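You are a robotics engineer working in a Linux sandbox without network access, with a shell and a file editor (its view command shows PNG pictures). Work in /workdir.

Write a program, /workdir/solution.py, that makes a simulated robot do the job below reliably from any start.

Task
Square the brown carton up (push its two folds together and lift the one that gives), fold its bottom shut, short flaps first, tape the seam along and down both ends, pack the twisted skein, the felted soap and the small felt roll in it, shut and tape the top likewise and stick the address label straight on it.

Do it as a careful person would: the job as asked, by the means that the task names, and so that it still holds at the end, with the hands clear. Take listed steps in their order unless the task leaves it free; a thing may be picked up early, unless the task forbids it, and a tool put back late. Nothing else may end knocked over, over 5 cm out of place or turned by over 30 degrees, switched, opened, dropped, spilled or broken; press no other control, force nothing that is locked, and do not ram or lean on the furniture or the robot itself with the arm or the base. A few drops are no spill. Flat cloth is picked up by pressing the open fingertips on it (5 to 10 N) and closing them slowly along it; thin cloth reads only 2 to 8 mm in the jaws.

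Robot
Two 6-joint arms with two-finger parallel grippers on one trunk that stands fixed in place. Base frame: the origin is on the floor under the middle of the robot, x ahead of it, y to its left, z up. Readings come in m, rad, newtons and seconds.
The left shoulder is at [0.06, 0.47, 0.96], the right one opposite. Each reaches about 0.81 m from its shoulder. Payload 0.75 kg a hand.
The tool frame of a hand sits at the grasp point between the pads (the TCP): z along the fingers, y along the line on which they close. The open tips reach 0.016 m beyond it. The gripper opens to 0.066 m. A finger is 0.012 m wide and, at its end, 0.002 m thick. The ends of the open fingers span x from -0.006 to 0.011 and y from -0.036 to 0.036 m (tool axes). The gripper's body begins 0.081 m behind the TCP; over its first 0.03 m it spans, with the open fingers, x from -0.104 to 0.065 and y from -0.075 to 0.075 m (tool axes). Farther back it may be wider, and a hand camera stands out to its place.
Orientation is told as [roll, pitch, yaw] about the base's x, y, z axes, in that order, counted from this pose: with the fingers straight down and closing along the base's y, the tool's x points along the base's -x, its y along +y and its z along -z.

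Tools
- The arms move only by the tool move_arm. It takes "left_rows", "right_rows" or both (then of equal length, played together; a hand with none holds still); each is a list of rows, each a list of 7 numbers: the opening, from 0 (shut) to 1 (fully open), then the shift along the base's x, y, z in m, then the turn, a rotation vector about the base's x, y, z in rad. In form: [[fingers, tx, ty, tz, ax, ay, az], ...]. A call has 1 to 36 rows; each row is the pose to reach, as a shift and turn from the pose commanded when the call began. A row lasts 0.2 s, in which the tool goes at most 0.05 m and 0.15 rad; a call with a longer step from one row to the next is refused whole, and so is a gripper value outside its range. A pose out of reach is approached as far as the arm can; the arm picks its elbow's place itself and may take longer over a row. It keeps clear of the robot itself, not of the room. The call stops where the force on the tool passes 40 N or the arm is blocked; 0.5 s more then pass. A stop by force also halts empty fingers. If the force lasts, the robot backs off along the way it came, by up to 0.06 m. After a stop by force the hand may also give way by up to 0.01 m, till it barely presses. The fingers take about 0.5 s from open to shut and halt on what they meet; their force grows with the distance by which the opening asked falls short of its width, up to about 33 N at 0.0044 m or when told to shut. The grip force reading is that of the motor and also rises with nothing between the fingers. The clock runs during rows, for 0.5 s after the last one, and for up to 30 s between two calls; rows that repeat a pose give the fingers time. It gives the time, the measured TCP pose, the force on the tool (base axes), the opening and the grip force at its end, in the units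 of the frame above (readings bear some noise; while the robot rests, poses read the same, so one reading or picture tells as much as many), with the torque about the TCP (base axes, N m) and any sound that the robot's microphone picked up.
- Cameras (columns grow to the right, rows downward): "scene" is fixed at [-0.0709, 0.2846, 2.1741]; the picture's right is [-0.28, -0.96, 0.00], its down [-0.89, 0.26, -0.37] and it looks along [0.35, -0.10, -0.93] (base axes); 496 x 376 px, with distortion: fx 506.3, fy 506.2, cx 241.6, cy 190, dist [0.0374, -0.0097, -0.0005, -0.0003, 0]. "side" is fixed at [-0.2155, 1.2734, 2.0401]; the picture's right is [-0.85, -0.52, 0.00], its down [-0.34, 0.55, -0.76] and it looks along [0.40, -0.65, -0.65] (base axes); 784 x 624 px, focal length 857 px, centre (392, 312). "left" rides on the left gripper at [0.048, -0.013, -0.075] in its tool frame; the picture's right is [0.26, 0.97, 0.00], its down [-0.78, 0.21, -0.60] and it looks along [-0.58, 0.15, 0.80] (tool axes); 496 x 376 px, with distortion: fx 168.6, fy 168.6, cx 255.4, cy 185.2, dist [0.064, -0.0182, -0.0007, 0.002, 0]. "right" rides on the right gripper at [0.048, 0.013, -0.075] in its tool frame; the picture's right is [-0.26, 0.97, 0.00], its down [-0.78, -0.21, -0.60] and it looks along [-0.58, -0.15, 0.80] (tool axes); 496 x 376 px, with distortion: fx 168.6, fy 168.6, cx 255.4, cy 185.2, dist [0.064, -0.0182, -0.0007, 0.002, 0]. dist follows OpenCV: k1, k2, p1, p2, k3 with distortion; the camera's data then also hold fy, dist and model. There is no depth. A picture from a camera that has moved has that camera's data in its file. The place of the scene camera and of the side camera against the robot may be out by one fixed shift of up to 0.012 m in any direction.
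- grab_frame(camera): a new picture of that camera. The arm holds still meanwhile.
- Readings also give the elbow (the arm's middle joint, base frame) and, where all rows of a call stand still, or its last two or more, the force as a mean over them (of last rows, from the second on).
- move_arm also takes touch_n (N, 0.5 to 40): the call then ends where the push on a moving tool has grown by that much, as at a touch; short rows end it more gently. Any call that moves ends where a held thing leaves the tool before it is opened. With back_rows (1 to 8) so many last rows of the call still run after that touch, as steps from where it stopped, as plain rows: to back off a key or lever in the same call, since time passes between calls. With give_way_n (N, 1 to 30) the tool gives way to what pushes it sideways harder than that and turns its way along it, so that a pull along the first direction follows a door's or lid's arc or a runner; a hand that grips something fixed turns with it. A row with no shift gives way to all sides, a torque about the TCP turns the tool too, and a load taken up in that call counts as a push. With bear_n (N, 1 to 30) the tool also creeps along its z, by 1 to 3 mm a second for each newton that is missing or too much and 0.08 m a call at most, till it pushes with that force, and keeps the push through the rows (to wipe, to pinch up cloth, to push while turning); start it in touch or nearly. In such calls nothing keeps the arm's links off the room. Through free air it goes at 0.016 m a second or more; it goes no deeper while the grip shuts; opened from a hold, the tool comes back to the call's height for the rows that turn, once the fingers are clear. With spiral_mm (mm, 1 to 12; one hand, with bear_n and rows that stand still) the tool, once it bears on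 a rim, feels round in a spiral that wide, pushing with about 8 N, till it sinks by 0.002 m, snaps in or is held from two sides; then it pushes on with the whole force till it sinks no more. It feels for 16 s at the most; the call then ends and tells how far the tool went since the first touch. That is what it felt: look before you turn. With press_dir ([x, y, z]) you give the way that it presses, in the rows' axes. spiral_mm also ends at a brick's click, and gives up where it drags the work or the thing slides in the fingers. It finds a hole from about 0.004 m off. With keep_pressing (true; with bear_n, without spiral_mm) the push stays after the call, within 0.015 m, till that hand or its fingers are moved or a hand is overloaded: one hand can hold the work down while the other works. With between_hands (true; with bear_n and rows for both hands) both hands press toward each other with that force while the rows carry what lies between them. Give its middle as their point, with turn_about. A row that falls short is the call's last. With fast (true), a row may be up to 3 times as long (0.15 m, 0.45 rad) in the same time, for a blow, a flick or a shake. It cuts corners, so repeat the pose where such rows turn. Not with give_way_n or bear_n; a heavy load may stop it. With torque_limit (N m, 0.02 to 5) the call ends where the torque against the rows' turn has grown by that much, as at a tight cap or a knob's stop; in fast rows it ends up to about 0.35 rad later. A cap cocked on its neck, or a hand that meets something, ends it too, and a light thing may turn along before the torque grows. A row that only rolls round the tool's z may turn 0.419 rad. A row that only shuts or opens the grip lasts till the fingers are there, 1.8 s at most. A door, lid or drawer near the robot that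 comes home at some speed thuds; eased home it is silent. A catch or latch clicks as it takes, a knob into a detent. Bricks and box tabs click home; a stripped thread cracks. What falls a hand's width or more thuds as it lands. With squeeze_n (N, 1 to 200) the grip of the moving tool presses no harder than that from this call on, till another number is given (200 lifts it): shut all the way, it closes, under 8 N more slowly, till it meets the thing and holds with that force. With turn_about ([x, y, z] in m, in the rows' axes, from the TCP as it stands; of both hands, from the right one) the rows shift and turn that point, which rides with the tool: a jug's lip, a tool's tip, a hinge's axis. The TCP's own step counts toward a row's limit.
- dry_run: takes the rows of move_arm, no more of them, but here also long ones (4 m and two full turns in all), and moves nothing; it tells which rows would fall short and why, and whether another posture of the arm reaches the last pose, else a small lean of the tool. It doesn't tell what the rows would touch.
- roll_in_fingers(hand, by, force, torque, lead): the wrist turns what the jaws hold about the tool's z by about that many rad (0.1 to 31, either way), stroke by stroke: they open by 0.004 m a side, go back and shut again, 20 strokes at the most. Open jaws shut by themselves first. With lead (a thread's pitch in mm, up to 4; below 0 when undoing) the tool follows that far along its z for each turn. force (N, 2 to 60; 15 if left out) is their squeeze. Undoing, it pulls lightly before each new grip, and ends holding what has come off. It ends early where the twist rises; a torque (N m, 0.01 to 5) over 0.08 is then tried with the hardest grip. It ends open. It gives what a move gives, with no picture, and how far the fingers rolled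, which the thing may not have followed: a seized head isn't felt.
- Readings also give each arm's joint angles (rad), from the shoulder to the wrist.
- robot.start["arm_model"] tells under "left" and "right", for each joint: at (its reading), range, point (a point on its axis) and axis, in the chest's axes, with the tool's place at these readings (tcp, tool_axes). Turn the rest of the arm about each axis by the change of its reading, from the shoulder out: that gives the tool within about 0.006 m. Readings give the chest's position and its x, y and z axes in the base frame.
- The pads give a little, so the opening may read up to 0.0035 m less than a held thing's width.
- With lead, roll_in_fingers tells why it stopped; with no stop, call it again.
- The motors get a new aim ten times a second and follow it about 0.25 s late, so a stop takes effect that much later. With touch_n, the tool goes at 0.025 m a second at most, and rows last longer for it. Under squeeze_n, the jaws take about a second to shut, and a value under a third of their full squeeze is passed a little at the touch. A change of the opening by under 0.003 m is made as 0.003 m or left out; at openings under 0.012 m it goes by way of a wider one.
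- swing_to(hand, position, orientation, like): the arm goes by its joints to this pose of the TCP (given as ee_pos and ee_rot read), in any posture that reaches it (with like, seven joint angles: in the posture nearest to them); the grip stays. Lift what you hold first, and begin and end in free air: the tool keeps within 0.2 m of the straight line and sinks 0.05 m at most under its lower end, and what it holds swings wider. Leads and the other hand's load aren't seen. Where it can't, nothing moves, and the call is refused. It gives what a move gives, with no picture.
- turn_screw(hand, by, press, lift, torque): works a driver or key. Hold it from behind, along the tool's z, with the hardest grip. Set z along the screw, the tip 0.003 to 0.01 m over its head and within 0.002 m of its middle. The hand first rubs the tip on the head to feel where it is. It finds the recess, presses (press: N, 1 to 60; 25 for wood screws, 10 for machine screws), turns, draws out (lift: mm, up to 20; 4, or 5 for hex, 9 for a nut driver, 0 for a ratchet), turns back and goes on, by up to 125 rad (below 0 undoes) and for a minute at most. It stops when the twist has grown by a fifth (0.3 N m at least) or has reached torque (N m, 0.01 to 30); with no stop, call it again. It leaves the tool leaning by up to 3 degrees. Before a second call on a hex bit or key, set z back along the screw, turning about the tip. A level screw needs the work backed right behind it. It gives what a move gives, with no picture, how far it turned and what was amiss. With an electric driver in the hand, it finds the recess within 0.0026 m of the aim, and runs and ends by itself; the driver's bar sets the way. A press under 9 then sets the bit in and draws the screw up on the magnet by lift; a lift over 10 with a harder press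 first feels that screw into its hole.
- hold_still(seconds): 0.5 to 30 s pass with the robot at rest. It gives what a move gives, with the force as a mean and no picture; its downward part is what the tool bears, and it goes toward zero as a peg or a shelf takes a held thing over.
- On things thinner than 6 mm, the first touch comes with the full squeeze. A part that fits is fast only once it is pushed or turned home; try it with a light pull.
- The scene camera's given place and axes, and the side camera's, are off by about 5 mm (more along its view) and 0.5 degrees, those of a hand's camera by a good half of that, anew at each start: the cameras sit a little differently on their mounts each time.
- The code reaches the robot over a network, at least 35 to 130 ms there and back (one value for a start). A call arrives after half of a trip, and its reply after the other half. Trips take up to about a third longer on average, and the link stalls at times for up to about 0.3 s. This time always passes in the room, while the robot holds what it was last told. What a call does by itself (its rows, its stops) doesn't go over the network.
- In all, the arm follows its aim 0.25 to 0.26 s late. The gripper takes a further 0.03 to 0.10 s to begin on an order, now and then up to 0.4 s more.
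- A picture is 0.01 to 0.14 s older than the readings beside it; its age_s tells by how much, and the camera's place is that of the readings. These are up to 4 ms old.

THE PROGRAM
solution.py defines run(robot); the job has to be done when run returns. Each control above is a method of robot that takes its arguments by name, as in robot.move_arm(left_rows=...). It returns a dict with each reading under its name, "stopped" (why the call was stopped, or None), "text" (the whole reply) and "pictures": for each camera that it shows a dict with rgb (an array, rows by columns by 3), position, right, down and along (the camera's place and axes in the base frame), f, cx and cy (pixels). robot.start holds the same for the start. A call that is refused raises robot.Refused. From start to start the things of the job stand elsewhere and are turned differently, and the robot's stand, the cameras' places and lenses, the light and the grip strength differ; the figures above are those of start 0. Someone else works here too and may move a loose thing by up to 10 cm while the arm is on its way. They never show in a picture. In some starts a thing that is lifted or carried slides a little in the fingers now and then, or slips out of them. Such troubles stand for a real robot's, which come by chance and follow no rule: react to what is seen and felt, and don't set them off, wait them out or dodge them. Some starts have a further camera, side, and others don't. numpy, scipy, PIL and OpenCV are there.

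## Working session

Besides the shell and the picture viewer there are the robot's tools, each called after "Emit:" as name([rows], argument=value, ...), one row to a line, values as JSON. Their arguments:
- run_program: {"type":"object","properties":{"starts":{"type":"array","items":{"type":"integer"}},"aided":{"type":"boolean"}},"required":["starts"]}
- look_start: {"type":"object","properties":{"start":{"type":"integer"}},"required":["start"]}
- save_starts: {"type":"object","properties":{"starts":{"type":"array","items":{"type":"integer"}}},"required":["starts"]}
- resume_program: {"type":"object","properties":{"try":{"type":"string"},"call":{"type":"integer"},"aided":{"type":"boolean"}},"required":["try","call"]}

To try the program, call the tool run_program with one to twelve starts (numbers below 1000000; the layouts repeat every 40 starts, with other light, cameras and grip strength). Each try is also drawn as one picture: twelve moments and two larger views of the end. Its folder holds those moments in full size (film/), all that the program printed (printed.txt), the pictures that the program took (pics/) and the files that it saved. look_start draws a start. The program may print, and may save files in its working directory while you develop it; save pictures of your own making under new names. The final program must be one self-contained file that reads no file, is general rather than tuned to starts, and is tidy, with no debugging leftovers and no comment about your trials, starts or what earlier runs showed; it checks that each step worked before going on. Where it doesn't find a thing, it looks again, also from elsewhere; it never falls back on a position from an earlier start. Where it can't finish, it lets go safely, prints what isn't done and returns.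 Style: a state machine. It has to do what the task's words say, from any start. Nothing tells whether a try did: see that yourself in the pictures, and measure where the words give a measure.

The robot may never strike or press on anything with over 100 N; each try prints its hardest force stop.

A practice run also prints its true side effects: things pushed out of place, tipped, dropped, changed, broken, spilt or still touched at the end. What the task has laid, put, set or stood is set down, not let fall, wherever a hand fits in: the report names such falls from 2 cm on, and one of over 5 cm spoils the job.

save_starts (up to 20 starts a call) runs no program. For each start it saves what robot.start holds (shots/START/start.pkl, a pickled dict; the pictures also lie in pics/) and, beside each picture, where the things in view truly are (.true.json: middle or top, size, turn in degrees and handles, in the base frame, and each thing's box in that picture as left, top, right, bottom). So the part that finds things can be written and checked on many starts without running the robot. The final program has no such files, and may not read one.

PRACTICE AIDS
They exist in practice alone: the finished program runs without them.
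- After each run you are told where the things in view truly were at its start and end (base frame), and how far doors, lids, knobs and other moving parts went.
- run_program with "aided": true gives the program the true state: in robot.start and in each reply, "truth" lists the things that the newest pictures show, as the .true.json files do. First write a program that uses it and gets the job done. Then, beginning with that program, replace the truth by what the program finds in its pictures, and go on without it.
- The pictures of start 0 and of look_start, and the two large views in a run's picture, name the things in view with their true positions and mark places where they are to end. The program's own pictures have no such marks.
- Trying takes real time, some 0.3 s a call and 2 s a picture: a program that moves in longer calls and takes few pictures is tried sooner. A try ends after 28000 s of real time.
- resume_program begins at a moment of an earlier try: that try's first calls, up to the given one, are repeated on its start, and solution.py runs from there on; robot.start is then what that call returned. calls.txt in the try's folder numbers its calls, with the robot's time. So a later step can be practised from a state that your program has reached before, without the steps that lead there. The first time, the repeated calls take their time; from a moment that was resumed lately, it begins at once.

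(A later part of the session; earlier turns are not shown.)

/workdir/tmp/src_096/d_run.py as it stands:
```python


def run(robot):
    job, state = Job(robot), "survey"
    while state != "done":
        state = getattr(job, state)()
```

```bash
cd /workdir; wc dev/src/*.py; cat dev/src/a_base.py
```

```text
   519   2970  23261 dev/src/a_base.py
   530   3873  29832 dev/src/b_eyes.py
   940   6664  52501 dev/src/c_job.py
     6     14    115 dev/src/d_run.py
    16    131    984 dev/src/t1.py
    23    212   1443 dev/src/x1.py
    17    110    809 dev/src/x2.py
     9     44    333 dev/src/x3.py
   184   1375  11201 dev/src/z_dbg.py
  2244  15393 120479 total
"""Squares, tapes, packs, shuts and labels a carton with two arms.

Lengths are in metres, forces in newtons and angles in degrees, except joint angles and rotation vectors (rad).
"""
import collections
import contextlib
import functools
import itertools
import math
import re

import cv2
import numpy as np
from scipy.optimize import least_squares
from scipy.spatial.transform import Rotation

X, Y, Z = np.eye(3)
NONE = np.zeros(3)
DOWN = np.diag([-1.0, 1.0, -1.0])
TIP, JAWS = 0.016, 0.066
TABLE = 0.74
LONG, SHORT, HIGH, FLAP, BOARD = 0.21, 0.14, 0.101, 0.07, 0.0035


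class Trouble(Exception):
    """A step cannot be finished."""


class Stopped(Trouble):
    """The robot ended a motion early."""


# ---------------------------------------------------------------- geometry

def vec(*a):
    return np.array(a, float)


def norm(v):
    return math.sqrt(np.dot(v, v))


def unit(v):
    return np.asarray(v, float) / norm(v)


def units(v):
    return v / (np.linalg.norm(v, axis=-1, keepdims=True) + 1e-12)


def sin(degrees):
    return math.sin(math.radians(degrees))


def cos(degrees):
    return math.cos(math.radians(degrees))


def ramp(x, x0, x1, y0, y1):
    return float(np.interp(x, [x0, x1], [y0, y1]))


def turn(rv):
    return cv2.Rodrigues(np.asarray(rv, float))[0]


def rot(axis, degrees):
    return turn(unit(axis) * math.radians(degrees))


def rotvec(R):
    return Rotation.from_matrix(R).as_rotvec()


def heading(degrees):
    return vec(cos(degrees), sin(degrees), 0)


def azimuth(v):
    return math.degrees(math.atan2(v[1], v[0]))


def wrap(angle, period=360.0):
    return (angle + period / 2) % period - period / 2


def level(p, z=TABLE):
    return vec(p[0], p[1], z)


def lean(toward, tilt, roll=0.0):
    """Tool axes with the fingers tilted from straight down toward a heading, then rolled."""
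    return rot(Z, toward) @ rot(Y, -tilt) @ DOWN @ rot(Z, roll)


def tip_at(point, R, grip=None, push=None):
    """A way point that puts the middle between the fingertips at a point."""
    return point - TIP * R[:, 2], R, grip, push


def block(middle, yaw, size):
    """An obstacle: middle, axes and half sizes."""
    return np.asarray(middle, float), rot(Z, yaw), np.asarray(size, float) / 2


def between(low, high):
    return block(np.add(low, high) / 2, 0, np.subtract(high, low))


def depths(balls, blocks):
    """How deep the balls (rows of x, y, z, radius) reach into each of the blocks."""
    found = []
    for middle, axes, half in blocks:
        out = np.abs((balls[:, :3] - middle) @ axes) - half
        gap = np.linalg.norm(np.maximum(out, 0), axis=1) + np.minimum(out.max(axis=1), 0) - balls[:, 3]
        found.append(max(0.0, -gap.min()))
    return np.array(found)


def overlap(balls, blocks):
    return depths(balls, blocks).max(initial=0.0)


# ---------------------------------------------------------------- arms

class Arm:
    """Kinematics, corrected readings and the running command of one arm."""

    JOINTS = [0, 1, 3, 4, 5, 6]
    FRICTION = vec(0.0018, 0.0104, 0.0068, 0.0039, 0.0031, 0.0031)
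    SAG = vec(0.0, 0.0375, 0.0174, 0.006, 0.051, 0.0)
    GIVE = 1 / vec(70, 250, 230, 80, 150, 80)
    BODY = np.array([[0, y, -0.095, 0.02] for y in (-0.06, -0.03, 0, 0.03, 0.06)]
                    + [[0, 0, z, 0.042] for z in (-0.125, -0.16, -0.2)]
                    + [[0.05, 0, -0.088, 0.018], [-0.06, 0, -0.115, 0.028], [-0.095, 0, -0.112, 0.028]])

    def __init__(self, name, start):
        self.name, self.side = name, 1 if name == "left" else -1
        model, chest = start["arm_model"][name], np.array(start["chest position"])
        self.q0 = np.array(model["at"])[self.JOINTS]
        self.range = np.array(model["range"])[self.JOINTS]
        self.points = np.array(model["point"])[self.JOINTS] + chest
        self.axes = np.array([unit(model["axis"][k]) for k in self.JOINTS])
        self.p0 = np.array(model["tcp"]) + chest
        self.R0 = Rotation.from_matrix(np.array(model["tool_axes"]).T).as_matrix()
        tcp, _, points, axes = self.fk(np.zeros(6))
        self.shoulder, self.upper = points[1], points[2] - points[1]
        self.fore, self.hand = norm(points[4] - points[2]), norm(tcp - points[4])
        self.signs = np.sign(axes.sum(axis=1))
        self.offset, self.shift = np.zeros(6), np.zeros(3)
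        self.grip, self.drag, self.push, self.load = 1.0, np.zeros(6), NONE, np.zeros((0, 4))
        self.holds, self.way_back = None, None
        self.read(start)
        self.adopt()
        self.cmd = self.command(self.p, self.R, self.q)

    def read(self, reply):
        self.raw = (np.array(reply[self.name + "_ee_pos"], float),
                    Rotation.from_euler("xyz", reply[self.name + "_ee_rot"]).as_matrix() @ DOWN,
                    np.array(reply[self.name + "_joint angles"], float)[self.JOINTS])
        self.force = np.array(reply[self.name + "_force"], float)
        self.width = reply[self.name + "_width"]
        self.correct()

    def correct(self):
        """The true pose: the joints stand off their readings by fixed amounts."""
        p, R, q = self.raw
        self.q = q + self.offset
        (p0, R0), (p1, R1) = self.fk(q)[:2], self.fk(self.q)[:2]
        self.p, self.R = p + p1 - p0 + self.shift, R1 @ R0.T @ R

    def adopt(self):
        """Take the measured pose as the aim."""
        self.aim, self.aim_q = (self.p.copy(), self.R.copy()), self.q.copy()

    @property
    def tip(self):
        return self.p + TIP * self.R[:, 2]

    @property
    def miss(self):
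        return norm(self.p - self.aim[0]) + 0.05 * norm(rotvec(self.R @ self.aim[1].T))

    def fk(self, q):
        R, t, points, axes = np.eye(3), NONE, np.empty((6, 3)), np.empty((6, 3))
        for k in range(6):
            points[k], axes[k] = R @ self.points[k] + t, R @ self.axes[k]
            R = R @ turn(self.axes[k] * (q[k] - self.q0[k]))
            t = points[k] - R @ self.points[k]
        return R @ self.p0 + t, R @ self.R0, points, axes

    def pose(self, q):
        p, R = self.fk(q)[:2]
        return p + self.shift, R

    def postures(self, p, R):
        """Both sets of joint angles that give this pose, and how far the wrist is beyond full stretch."""
        reach = p - self.shift - self.hand * R[:, 2] - self.shoulder
        upper, fore = norm(self.upper), self.fore
        beyond = norm(reach) - 0.982 * (upper + fore)
        span = norm(reach) - max(beyond, 0.0)
        bend = math.acos(max(-1.0, (span ** 2 - upper ** 2 - fore ** 2) / (2 * upper * fore)))
        slope = math.acos(reach[2] / norm(reach)) - math.atan2(fore * math.sin(bend), upper + fore * math.cos(bend))
        waist, crank = math.atan2(reach[1], reach[0]), math.atan2(self.upper[0], self.upper[2])
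        M = turn(-Y * (slope + bend)) @ turn(-Z * waist) @ R
        roll, spin = math.atan2(M[1, 2], M[0, 2]), math.atan2(M[2, 1], -M[2, 0])
        pitch = math.atan2(math.hypot(M[0, 2], M[1, 2]), M[2, 2])
        both = [vec(waist, slope - crank, bend + crank, roll + k * math.pi, pitch * (1 - 2 * k), spin + k * math.pi)
                for k in (0, 1)]
        return [wrap(q * self.signs, 2 * math.pi) for q in both], beyond

    def droop(self, p, R):
        """The shoulder's angle at this pose."""
        return self.postures(p, R)[0][0][1]

    def follow(self, p, R, near):
        """The posture nearest to a given one, whatever the joints' ranges."""
        both, beyond = self.postures(p, R)
        return near + min((wrap(q - near, 2 * math.pi) for q in both), key=norm), beyond

    def room(self, q):
        """How far each joint is from the end of its range."""
        return np.minimum(q - self.offset - self.range[:, 0], self.range[:, 1] - q + self.offset)

    def ik(self, p, R, near=None):
        """The posture for a pose, and by how much it fails to give it."""
        q, beyond = self.follow(p, R, self.aim_q if near is None else near)
        inside = np.clip(q, *(self.range.T + self.offset))
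        return inside, max(beyond, 0.0) + 0.2 * norm(q - inside)

    def command(self, p, R, q):
        """The pose to ask for, so that the soft joints come to rest at p, R."""
        at, axes_now, points, axes = self.fk(q)
        lever = np.cross(axes, at - 0.1 * axes_now[:, 2] - points) @ Z
        dq = self.drag + self.SAG * lever + self.GIVE * (np.cross(axes, at - points) @ self.push) - self.offset
        there, axes_there = self.fk(q + dq)[:2]
        return p - self.shift + there - at, axes_there @ axes_now.T @ R

    def row(self, p, R, gain):
        """Advance the aim to p, R and give the pose to ask for."""
        q, miss = self.ik(p, R)
        if miss > 0.002:
            p, R = self.pose(q)
        self.drag = np.clip(self.drag + gain * (q - self.aim_q), -self.FRICTION, self.FRICTION)
        self.aim, self.aim_q = (p, R), q
        return self.command(p, R, q)

    def halt(self, row, reset):
        """A stop leaves the command on the row's line as far along as the tool got, or resets it to hold the tool there."""
        (p0, _), (p1, R1) = row
        along = unit(p1 - p0) if norm(p1 - p0) > 1e-5 else NONE
        self.push = NONE
        self.adopt()
        self.cmd = p0 + along * np.clip(np.dot(self.raw[0] - p0, along), 0.0, norm(p1 - p0)), R1
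        if reset:
            self.cmd = self.command(self.p, self.R, self.q)

    def learn(self, gain):
        """In free air, what the tool misses its aim by is put down to the command."""
        (p, R), (cp, cR) = self.aim, self.cmd
        self.cmd = cp + gain * (self.p - p), turn(gain * rotvec(self.R @ R.T)) @ cR

    def steer(self, axis, point=NONE):
        """Likewise, but only along one axis and for a point that rides with the tool."""
        miss = self.p + self.R @ point - self.aim[0] - self.aim[1] @ point
        self.cmd = self.cmd[0] + 0.7 * np.dot(miss, axis) * axis, self.cmd[1]

    def balls(self, p, R, grip=None):
        """The hand as balls; with an opening also its fingers and what they hold."""
        local = self.BODY
        if grip is not None:
            fingers = [[0.002, k * (grip * JAWS / 2 + y), z, r] for k in (1, -1)
                       for y, z, r in ((0.002, 0.01, 0.007), (0.006, -0.012, 0.013), (0.012, -0.04, 0.022))]
            local = np.vstack([local, fingers, self.load])
        return np.column_stack([p + local[:, :3] @ R.T, local[:, 3]])

    def blocks(self):
        """The hand and forearm, where they are aimed, as obstacles for the other arm."""
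        p, R = self.aim
        points = self.fk(self.aim_q)[2]
        spans = [((-0.02, -0.077, -0.115), (0.02, 0.077, -0.076)), ((-0.12, -0.025, -0.14), (0.066, 0.025, -0.08)),
                 ((-0.04, -0.04, -0.24), (0.04, 0.04, -0.1)),
                 ((-0.02, -0.02 - self.grip * JAWS / 2, -0.08), (0.025, 0.02 + self.grip * JAWS / 2, -0.02))]
        hand = [(p + R @ np.add(low, high) / 2, R, np.subtract(high, low) / 2) for low, high in spans]
        return hand + [block(points[4] + (points[2] - points[4]) * k, 0, [0.07] * 3) for k in (0.2, 0.4, 0.6)]

    def rate(self, poses):
        """What it costs to lead the tool through these poses, and the best posture to begin in."""
        rated = []
        for first in self.postures(*poses[0][:2])[0]:
            q, worst, moved = first, 0.0, 0.3 * norm(first - self.aim_q) + 2 * (first[4] * self.aim_q[4] < 0) + 5 * (first[4] < 0)
            for p, R, *_ in poses:
                last, (q, beyond) = q, self.follow(p, R, q)
                tight = np.maximum(0.0, 0.2 - self.room(q))
                worst = max(worst, 100 * max(0.0, beyond) + 20 * max(0.0, beyond + 0.023) + 20 * np.dot(tight, tight)
                            + 6 * max(0.0, 0.25 - abs(q[4])))
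                moved += abs(q[3] - last[3])
            rated.append((worst + 0.1 * moved, first))
        return min(rated, key=lambda r: r[0])


class Hands:
    """Moves one arm or both through way points, each (position, axes, opening, push); None keeps a part."""

    PACE = vec(16, 16, 14, 9, 10, 9)

    def __init__(self, robot):
        self.robot, self.heard = robot, ""
        self.L, self.R = Arm("left", robot.start), Arm("right", robot.start)
        self.solid = {"table": [between((0.15, -1, 0), (1, 1, TABLE))],
                      "stand": [between((-0.5, -0.7, 0), (0.195, 0.7, 0.862))],
                      "shoulders": [block(arm.shoulder - 0.04 * Z, 0, (0.16, 0.16, 0.2)) for arm in (self.L, self.R)]}

    def other(self, arm):
        return self.R if arm is self.L else self.L

    @staticmethod
    def fill(ways, now, step, swing):
        """Cut the ways into rows of equal number. A shoulder starts to rise gently, or its strain would read as a blow."""
        rows, speed = {arm: [] for arm in ways}, 0.0
        for i in range(max(map(len, ways.values()))):
            goal = {}
            for arm, way in ways.items():
                given = (*way[min(i, len(way) - 1)], None, None, None)
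                goal[arm] = tuple(old if new is None else new for old, new in zip(now[arm], given))
            turns = {arm: rotvec(goal[arm][1] @ now[arm][1].T) for arm in ways}
            n = max(max(norm(goal[arm][0] - now[arm][0]) / step, norm(turns[arm]) / swing,
                        norm(goal[arm][3] - now[arm][3]) / 2.5) for arm in ways)
            rise = max(1e-9, *(arm.droop(*now[arm][:2]) - arm.droop(*goal[arm][:2]) for arm in ways))
            shares = []
            while sum(shares) < 1 - 1e-6:
                speed = min(rise / max(n, 1.0), speed + 0.012)
                shares.append(speed / rise)
            for arm in ways:
                (p, R, _, push), (target, _, grip, pushed) = now[arm], goal[arm]
                rows[arm] += [(p + (target - p) * k, turn(turns[arm] * k) @ R, grip, push + (pushed - push) * k)
                              for k in np.cumsum(shares) / sum(shares)]
            now = goal
        return rows

    def go(self, ways, step=0.03, swing=0.11, free=False, gain=5.0, **options):
        """Raises Stopped where the robot ends the motion early. free: the hands end in free air."""
        ways = {arm: [way] if isinstance(way, tuple) else list(way) for arm, way in ways.items()}
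        rows = self.fill(ways, {arm: (*arm.aim, arm.grip, arm.push) for arm in ways}, step, swing)
        done, total, moving = 0, len(next(iter(rows.values()))), list(ways)
        while done < total:
            asked, lists = {}, {}
            for arm in ways:
                asked[arm], lists[arm.name + "_rows"] = [arm.cmd], []
                for p, axes, arm.grip, arm.push in rows[arm][done:done + 36]:
                    (cp, cR), (lp, lR) = arm.row(p, axes, gain), asked[arm][-1]
                    shift, rv = cp - lp, rotvec(cR @ lR.T)
                    cp = lp + shift / max(1.0, norm(shift) / 0.049)
                    cR = turn(rv / max(1.0, norm(rv) / 0.147)) @ lR
                    asked[arm].append((cp, cR))
                    row = (arm.grip, *(cp - arm.cmd[0]), *rotvec(cR @ arm.cmd[1].T))
                    lists[arm.name + "_rows"].append([float(v) for v in row])
                arm.cmd = asked[arm][-1]
            reply = self.robot.move_arm(**lists, **options)
            self.note(reply)
            short = re.search(r"\w+ hand out of reach.*", reply["text"])
            why = reply["stopped"] or short and max(arm.miss for arm in ways) > 0.012 and short.group()
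            if not why:
                done += 36
                continue
            found = re.search(r"row (\d+)", why)
            played, idle = int(found.group(1)) if found else 1, self.other(next(iter(ways)))
            if idle not in ways:
                ways[idle] = rows[idle] = [(*idle.aim, idle.grip, idle.push)] * total
                asked[idle] = [idle.cmd] * (played + 1)
            for arm in ways:
                arm.halt(asked[arm][played - 1:played + 1], "measured one" in why)
                arm.grip = rows[arm][done + played - 1][2]
            if "left the tool" not in why or any(arm.holds and arm.name + " hand" in why for arm in ways):
                raise Stopped(why)
            done += min(played, total - done - 1)
        if free:
            for arm in moving:
                arm.learn(0.5)

    def note(self, reply):
        self.L.read(reply)
        self.R.read(reply)
        self.heard += "".join(re.findall(r"heard:(.*)", reply["text"]))

    def jaws(self, arms, grip, push=None):
        """Open or shut the fingers where they stand; a hard squeeze may count as a block, and is then finished."""
        for arm in arms:
            arm.holds, arm.load = None, np.zeros((0, 4))
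        for _ in range(2):
            with contextlib.suppress(Stopped):
                return self.go({arm: [(None, None, grip, push)] * 4 for arm in arms})

    def settle(self, *arms, within=0.0015):
        """Correct hands that are in free air till they rest at their aims."""
        for _ in range(3):
            off = [arm for arm in arms if arm.miss > within]
            if not off:
                return
            for arm in off:
                arm.learn(0.9)
                arm.aim_q = arm.ik(arm.p, arm.R)[0]
            self.go({arm: arm.aim for arm in off}, gain=12.0)

    def creep(self, goals, steps):
        """Move level in short steps, and correct the height after each."""
        starts = {arm: arm.aim[0] for arm in goals}
        for k in np.arange(1, steps + 1) / steps:
            self.go({arm: (level(starts[arm] + k * (p - starts[arm]), p[2]), *more) for arm, (p, *more) in goals.items()}, step=0.004)
            for arm in goals:
                arm.steer(Z)

    def lower(self, arm, depth):
        """Go down in steps by at most this much, till the hand lags because something bears it."""
        lag = arm.p[2] - arm.aim[0][2]
        for _ in range(round(depth / 0.007)):
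            self.go({arm: (arm.aim[0] - 0.007 * Z,)})
            if arm.p[2] - arm.aim[0][2] > lag + 0.005:
                return

    def obstacles(self, arm, ignore=()):
        found = [] if "hand" in ignore else self.other(arm).blocks()
        return found + [b for name, blocks in self.solid.items() if name not in ignore for b in blocks]

    def rate(self, arm, way, ignore=()):
        """What a way costs in reach, joint room and overlap of the hand's body with things."""
        poses = self.fill({arm: way}, {arm: (*way[0][:2], arm.grip, NONE)}, 0.05, 0.25)[arm]
        cost, first = arm.rate(poses)
        balls = np.vstack([arm.balls(p, R) for p, R, *_ in poses])
        return cost + 80 * overlap(balls, self.obstacles(arm, ignore)), first

    def choose(self, arm, options, way_for, ignore=()):
        """Of options (dislike, arguments for way_for), the arguments of the cheapest way, its posture and its cost."""
        best = None
        for dislike, *arguments in sorted(options, key=lambda o: o[0]):
            if best and dislike >= best[2]:
                break
            cost, first = self.rate(arm, way_for(*arguments), ignore)
            if not best or dislike + cost < best[2]:
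                best = arguments, first, dislike + cost
        return best

    def enter(self, arm, options, way_for, ignore=()):
        """Travel to the first point of the cheapest way and give its arguments."""
        arguments, first, _ = self.choose(arm, options, way_for, ignore)
        self.travel({arm: way_for(*arguments)[0]}, {arm: first})
        return arguments

    def route(self, arm, goal, q, grip):
        """Postures that lead to q with least overlap: directly, over higher points or by the arm's own side."""
        blocks, widest = self.obstacles(arm), max(grip, arm.grip)

        def raised(pose, near, up, back):
            return arm.ik(pose[0] + up * Z + back * unit(level(arm.shoulder - pose[0], 0)), pose[1], near)[0]

        def steps(stops, pace):
            out = []
            for a, b in zip([arm.aim_q] + stops, stops):
                n = max(1, math.ceil(np.abs((b - a) * pace).max()))
                out += [a + (b - a) * k / n for k in range(1, n + 1)]
            return out

        def reach(postures):
            return depths(np.vstack([arm.balls(*arm.pose(s), widest) for s in postures]) + vec(0, 0, 0, 0.02), blocks)

        lifts = ((0.08, 0.0), (0.16, 0.06))
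        starts = [[]] + [[raised(arm.aim, arm.aim_q, *lift)] for lift in lifts]
        ends = [[]] + [[raised(goal, q, *lift)] for lift in lifts]
        aside = np.r_[arm.ik(vec(0.3, 0.36 * arm.side, 1.1), lean(0, 20))[0][:3], (arm.aim_q + q)[3:] / 2]
        routes = [a + middle + b + [q] for middle in ([], [aside]) for a in starts for b in ends]
        best, unavoidable = None, reach([arm.aim_q, q])
        for stops in sorted(routes, key=lambda stops: len(steps(stops, self.PACE))):
            depth = (reach(steps(stops, self.PACE)) - unavoidable).max()
            if not best or depth < best[0] - 0.002:
                best = depth, stops
            if depth < 0.002:
                break
        return steps(best[1], self.PACE)

    def flip(self, arm, q):
        """Rows cannot lead the wrist through its straight position, but a swing by the joints can. Tells whether it did."""
        p, R = arm.command(*arm.pose(q), q)
        try:
            reply = self.robot.swing_to(hand=arm.name, position=p.tolist(), like=np.insert(q - arm.offset, 2, 0.0).tolist(),
                                        orientation=Rotation.from_matrix(R @ DOWN).as_euler("xyz").tolist())
        except self.robot.Refused:
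            return False
        self.note(reply)
        arm.aim, arm.aim_q, arm.cmd = arm.pose(q), q, (p, R)
        if reply["stopped"]:
            arm.halt([arm.cmd] * 2, True)
            raise Stopped(reply["stopped"])
        return True

    def flip_aside(self, arm):
        """Bend the wrist the other way high up on the arm's own side."""
        before = np.r_[arm.ik(vec(0.4, 0.4 * arm.side, 1.2), lean(0, 50))[0][:3], 0, 0.3 * np.sign(arm.aim_q[4]), 0]
        self.travel({arm: arm.pose(before)}, {arm: before})
        if not self.flip(arm, before * vec(1, 1, 1, 1, -1, 1)):
            raise Stopped(f"the {arm.name} wrist does not swing over")

    def travel(self, goals, postures=None):
        """Go by the joints to way points in free air."""
        ways = {}
        for arm, goal in goals.items():
            p, R, grip, push = (*goal, None, None)[:4]
            q = arm.ik(p, R, (postures or {}).get(arm, arm.rate([goal])[1]))[0]
            route = [arm.aim_q] + self.route(arm, goal, q, arm.grip if grip is None else grip)
            ways[arm] = [(*arm.pose(s), grip, push) for s in route]
            if q[4] * arm.aim_q[4] < 0:
                bends = np.sign(q[4]) * np.array(route)[:, 4]
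                before = max(np.flatnonzero(bends < -0.3), default=0)
                after = min(before + np.flatnonzero(bends[before:] > 0.3), default=len(route) - 1)
                self.go({arm: ways[arm][:before + 1]}, step=0.045, swing=0.14)
                if not self.flip(arm, route[after]):
                    self.flip_aside(arm)
                    return self.travel(goals, {**(postures or {}), arm: q})
                ways[arm] = ways[arm][after:]
        self.go(ways, step=0.045, swing=0.14, free=True)
```

```bash
cd /workdir; cat dev/src/d_run.py dev/src/z_dbg.py dev/mk.sh dev/lg.sh dev/pk.sh
```

```text
def run(robot):
    job, state = Job(robot), "survey"
    while state != "done":
        state = job.step(state)


# ---------------------------------------------------------------- development aids
import pickle, time, os, glob, traceback, json
np.set_printoptions(precision=3, suppress=True, linewidth=200)
CFG = json.load(open("/workdir/tmp/cfg.json"))
LOG = open("log.txt", "w")
def log(*a):
    print(*a, file=LOG, flush=True)
def say(*a):
    print(*a); log(*a)
class Spy:
    Refused = Exception
    def __init__(self, robot):
        self.robot, self.start, self.n, self.truth, self.last, self.Refused = robot, robot.start, 0, {}, robot.start, robot.Refused
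    def move_arm(self, **k):
        self.n += 1; self.last = self.robot.move_arm(**k); r = self.last["stopped"]
        if r: (log if "as much as was asked" in r or "left the tool" in r and not (JOB[0].R.holds or "left hand" in r) else say)(f"  STOP {self.n}", r[8:90])
        for line in self.last["text"].split("\n"):
            if "out of reach" in line: log("  FAR", line[:10], line[58:260])
        return self.last
    def swing_to(self, **k):
        self.n += 1; self.last = self.robot.swing_to(**k); log(f" [{self.n} flip {k['hand']}]", self.last["stopped"]); return self.last
    def grab_frame(self, **k):
        self.n += 1; r = self.robot.grab_frame(**k)
        self.truth.update({t["name"]: {**t, "n": self.n} for t in r.get("truth", [])}); return r
    def __getstate__(self):
        return {k: v for k, v in self.__dict__.items() if k in ("n", "truth")}
    def fresh(self, age=3):
        return {k: t for k, t in self.truth.items() if t["n"] > self.n - age}
_row = Arm.row
def row(self, p, R, gain):
    miss = self.ik(p, R)[1]
    if miss > 0.002:
        self.missed = max(getattr(self, "missed", 0), miss)
    return _row(self, p, R, gain)
Arm.row = row
_go = Hands.go
SHORTS = {"left bottom flap": "lb", "right bottom flap": "rb", "front bottom flap": "fb", "back bottom flap": "bb", "left top flap": "lt", "right top flap": "rt", "front top flap": "ft", "back top flap": "bt", "left wall": "W", "right wall": "W", "back wall": "Wb"}
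def peek(hands, cams=None):
    spy = hands.robot; cams = cams or CFG.get("cams", ["scene"]); n0 = spy.n
    for c in cams: spy.grab_frame(camera=c)
    T = spy.fresh(len(cams)); c = T.get("brown carton"); spy.n = n0
    for t in T.values(): t["n"] = n0 - 10
    A = {SHORTS[k[13:]]: round(t["now"], 1) for k, t in T.items() if k[13:] in SHORTS}
    out = " ".join(f"{k}{v}" for k, v in sorted(A.items()) if v) + (f" c {c['centre']} {c['yaw']:.0f} t{c.get('tilt')}" if c else "")
    for name in CFG.get("things", []):
        t = T.get(NAMES[name]); out += f" {name} {t['centre']} {t['yaw']:.0f} t{t.get('tilt')}" if t else ""
    t, job = T.get("teal tape gun"), JOB[0]
    if t and c and hands.R.holds == "gun" and job.seat:
        G = hands.R.R @ job.seat[1]; a, b = unit(G @ vec(-0.093, -0.018, 0)), unit(np.subtract(t["handles"][0], t["centre"]))
        G = turn(np.cross(a, b)) @ G; r = t["centre"] + G @ ROLLER; mid, yaw = true_middle(T, job.carton); e = heading(yaw)
        out += f" ROLLER {(1000 * vec((r - mid) @ e, (r - mid) @ heading(yaw + 90), r[2] - job.carton.top[2])).round()} psi {wrap(math.degrees(math.atan2(G[2, 0], -G[:, 0] @ e)) + 180) - 180:.0f} err {((hands.R.p + hands.R.R @ job.roller - r) * 1000).round()} axis {np.degrees(G[:, 2] @ e):.1f} {np.degrees(G[2, 2]):.1f}"
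    log("      ", out); return T
JOB = [None]
def true_middle(T, carton):
    c, e = np.array(T["brown carton"]["centre"]), heading(T["brown carton"]["yaw"])
    n = np.cross(Z, e); n *= np.sign(n @ (carton.middle - c))
    return c + 0.072 * n, carton.yaw + wrap(T["brown carton"]["yaw"] - carton.yaw, 180)
def go(self, ways, *a, **k):
    import sys
    f = sys._getframe(1); where = f"{f.f_code.co_name}:{f.f_lineno}"
    if f.f_code.co_name in CFG.get("peek", []):
        ways = {x: [w] if isinstance(w, tuple) else list(w) for x, w in ways.items()}; n = max(map(len, ways.values())); m = CFG.get("every", 1)
        for i in range(0, n, m):
            go1(self, {x: w[min(i, len(w) - 1):i + m] for x, w in ways.items()}, where, *a, **{**k, "free": k.get("free") and i + m >= n}); peek(self)
    else:
        go1(self, ways, where, *a, **k)
def go1(self, ways, where, *a, **k):
    n = len(self.heard)
    r = None
    try:
        _go(self, ways, *a, **k)
    except Stopped as ex:
        r = ex
    log(f" [{self.robot.n} {self.robot.last['time_s']:.0f}s {where}]", *(f"{x.name[0]} {x.tip} e{((x.p - x.aim[0]) * 1000).round().astype(int)} r{np.degrees(norm(rotvec(x.R @ x.aim[1].T))):.0f} F{x.force.round().astype(int)} w{x.width}" + (f" T{norm(self.robot.last['right_wrist_torque']):.2f} g{self.robot.last['right_gripper_force']:.0f}" if x.holds == "gun" else "") for x in ways))
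    for x in ways:
        if getattr(x, "missed", 0):
            (say if x.missed > 0.008 else log)(f"  REACH {where} {x.name} short {x.missed:.3f} to {x.aim[0]} q {x.aim_q.round(2)}"); x.missed = 0.0
        if norm(x.q - x.aim_q) > 0.5:
            say(f"  OFF {self.robot.n} {where} {x.name} q {x.q.round(2)} aim {x.aim_q.round(2)}")
    if self.heard[n:]:
        log("   heard", self.heard[n:][:200])
    if r:
        log("  ^ raised in", where); raise r
Hands.go = go
_choose = Hands.choose
def choose(self, arm, *a, **k):
    r = _choose(self, arm, *a, **k); (say if r[2] > 2.5 else log)(f"  choose {arm.name}", [round(float(v), 3) for v in r[0]], r[1].round(1), f"{r[2]:.2f}"); return r
Hands.choose = choose
SPY = [None]
def dump(tag, views, *more):
    pickle.dump(([(v.rgb, v.camera, v.position, v.axes, v.K, v.dist, v.gain) for v in views], SPY[0].fresh(len(views)), *more), open(f"{tag}{SPY[0].n:03d}.pkl", "wb"))
def carton_error(c, numbers, T):
    k = Carton(c.pose, 0, 0, 0); k.numbers = numbers; out = []
    for f in range(4):
        m = k.crease(f)[0]
        t = min((t for n, t in T.items() if n.endswith("flap")), key=lambda t: norm(m - t["pivot"]), default=None)
        out.append("?" if not t or norm(m - t["pivot"]) > 0.045 else f"{'{:.0f},{:.0f},{:.0f}'.format(*((m - t['pivot']) * 1000))}@{numbers[4 + f]:.0f}/{t['now']:.0f}")
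    return " ".join(out)
_fit = Carton.fit
def fit(self, views, span, doubt=()):
    t0 = time.process_time(); numbers, share = _fit(self, views, span, doubt)
    if self.pose == "lying": dump("fit", views, self.pose, self.numbers.copy(), span, doubt, numbers)
    log(f"  fit {SPY[0].n} {self.pose} {numbers[0]:.3f} {numbers[1]:.3f} {numbers[2]:.0f} sh{numbers[3]:.0f} q{share:.2f}", carton_error(self, numbers, SPY[0].fresh()), f"{time.process_time() - t0:.0f}s")
    return numbers, share
Carton.fit = fit
_find_carton = find_carton
def find_carton(cartons, views, flaps, widest):
    numbers, share, c = _find_carton(cartons, views, flaps, widest); e = carton_error(c, numbers, SPY[0].fresh())
    dump("fit", views, c.pose, c.numbers.copy(), widest, flaps, numbers)
    bad = share < 0.72 or SPY[0].truth and ("?" in e or any(max(map(abs, v[:3])) > 10 or abs(v[3] - v[4]) > 14 and min(v[3:]) < 82 for v in (list(map(float, re.split("[,@/]", w))) for w in e.split())))
    (say if CFG.get("fits") or bad else log)(f"  FIT {SPY[0].n} {c.pose[:3]} {numbers[0]:.3f} {numbers[1]:.3f} {numbers[2]:.0f} sh{numbers[3]:.0f} q{share:.2f}", e if SPY[0].truth else numbers[4:].round())
    return numbers, share, c
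_find_flat = find_flat
def find_flat(views, *a):
    p, share = _find_flat(views, *a); t = SPY[0].fresh(len(views)).get("brown carton")
    log("  flat", p, f"{share:.2f}", t and (t["centre"], t["yaw"])); return p, share
NAMES = dict(skein='twisted skein', roll='small felt roll', soap='felted soap', gun='teal tape gun', label='address label')
_spot = spot
_tape_shown = Carton.tape_shown
def tape_shown(self, views):
    import sys
    if sys._getframe(1).f_code.co_name == "fit": return _tape_shown(self, views)
    r = _tape_shown(self, views); dump("tape", views, self.pose, self.numbers); (log if r.min() > 0.25 else say)("  tape", r.round(2)); return r
Carton.tape_shown = tape_shown
_init = Trouble.__init__
def init(self, *a):
    _init(self, *a); log("  TROUBLE", *a)
Trouble.__init__ = init
_watch = Job.watch
def watch(self, *a, **k):
    _watch(self, *a, **k); c = self.carton
    if len(a) < 2: log("  tips", *(((x.tip - c.top) @ rot(Z, c.yaw) * 1000).round() for x in (self.L, self.R) if x not in a))
Job.watch = watch
def spot(name, views, *a, **k):
    p, score = _spot(name, views, *a, **k); t = SPY[0].fresh(len(views) * 2).get(NAMES[name])
    if len(views) < 5: dump("spot", views, name, a, p)
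    log("  spot", name, p, f"{score:.2f}", t and f"err {((p[:2] - t['centre'][:2]) * 1000).round()} {wrap(p[2] - t['yaw'] - 90 * (name == 'label'), 180):.0f}"); return p, score
_held = find_held_gun
def find_held_gun(view, p, R):
    seat, share = _held(view, p, R)
    log(f"  held {np.degrees(np.arctan2(seat[1][2, 0], seat[1][0, 0])):.0f} roller {(seat[0] + seat[1] @ ROLLER)} q{share:.2f}"); return seat, share
def key(r):
    return np.r_[r["left_ee_pos"], r["right_ee_pos"], r["left_ee_rot"], r["right_ee_rot"], r["time_s"] * 0.002]
def run(robot):
    spy = SPY[0] = Spy(robot); job, state = Job(spy), "survey"; JOB[0] = job
    if robot.start["time_s"] > 1:
        f = min(sorted(glob.glob("/workdir/runs/*/state*.key"), reverse=True), key=lambda f: round(norm(np.loadtxt(f) - key(robot.start)), 3))
        state, old = unpack(open(f[:-3] + "pkl", "rb").read()); print("resumed", f[14:], state, f"{norm(np.loadtxt(f) - key(robot.start)):.3f}")
        if norm(np.loadtxt(f) - key(robot.start)) > 0.05: return
        state = CFG.get("as", {}).get(state, state)
        spy.n, spy.truth = old.hands.robot.n, old.hands.robot.truth; old.hands.robot = spy
        for x in (old.L, old.R): x.__dict__.setdefault("way_back", None)
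        if "taped" not in old.__dict__: old.taped = set(CFG.get("taped", []))
        old.go = old.hands.go; old.hands.heard = ''; job.__dict__.update(old.__dict__)
    trail, seen = [], {}
    try:
        while state != "done":
            open(f"state{spy.n:03d}.pkl", "wb").write(pack((state, job))); np.savetxt(f"state{spy.n:03d}.key", key(spy.last))
            log("==", state, spy.n); trail.append(f"{state.replace('fold_', '')}@{spy.n}"); seen[state] = seen.get(state, 0) + 1
            if not hasattr(job, state) or seen[state] > CFG.get('max', 5) or state == CFG.get("stop") and seen[state] >= CFG.get("nth", 1) and len(trail) > 1:
                break
            state = job.step(state)
    except Exception:
        say("".join(traceback.format_exc().splitlines(True)[-4:]))
    print(" ".join(trail), "->", state)
import io
CLASSES = dict(Job=Job, Hands=Hands, Arm=Arm, Eyes=Eyes, Carton=Carton, Spy=Spy)
def pack(x):
    class P(pickle.Pickler):
        def persistent_id(self, o):
            return o.__name__ if isinstance(o, type) and o in CLASSES.values() else None
    go_, x[1].go = x[1].go, None
    b = io.BytesIO(); P(b).dump(x); x[1].go = go_; return b.getvalue()
def unpack(b):
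    class U(pickle.Unpickler):
        def persistent_load(self, i):
            return CLASSES[i]
    return U(io.BytesIO(b)).load()
_roll_tape = Job.roll_tape
def roll_tape(self, st):
    n = _roll_tape(self, st); log(f" rips{n}"); return n
Job.roll_tape = roll_tape
#!/bin/bash
# usage: mk.sh '{"stop":"state"}' [extra.py]  builds the debug program;  mk.sh final   builds the plain one
cd /workdir/dev/src
if [ "$1" = final ]; then cat a_base.py b_eyes.py c_job.py d_run.py > /workdir/solution.py
else echo "$1" > /workdir/tmp/cfg.json; cat a_base.py b_eyes.py c_job.py d_run.py z_dbg.py $2 > /workdir/solution.py; fi
python3 -m py_compile /workdir/solution.py
#!/bin/bash
# lg.sh run from to : log between calls
awk -v a=$2 -v b=$3 '/^== /{n=$3} n>=a && n<b' /workdir/runs/$1/log.txt | sed 's/  */ /g; s/\[ /[/g; s/ \]/]/g' | cut -c1-${4:-170}
#!/bin/bash
# pk.sh run pattern [n]: peeked steps
grep -A2 "$2" /workdir/runs/$1/log.txt | grep "$2\|^      " | sed 's/  */ /g; s/ [fblr]t-\?[0-9.]*//g; s/Wb[0-9.]* //; s/ [lr] \[[^]]*\]//g; s/ w0[.0-9]*//g; s/ r[0-9] / /g; s/ [0-9]*s [a-z_]*:[0-9]*//' | paste - - | cut -c1-170 | head -${3:-24}
```

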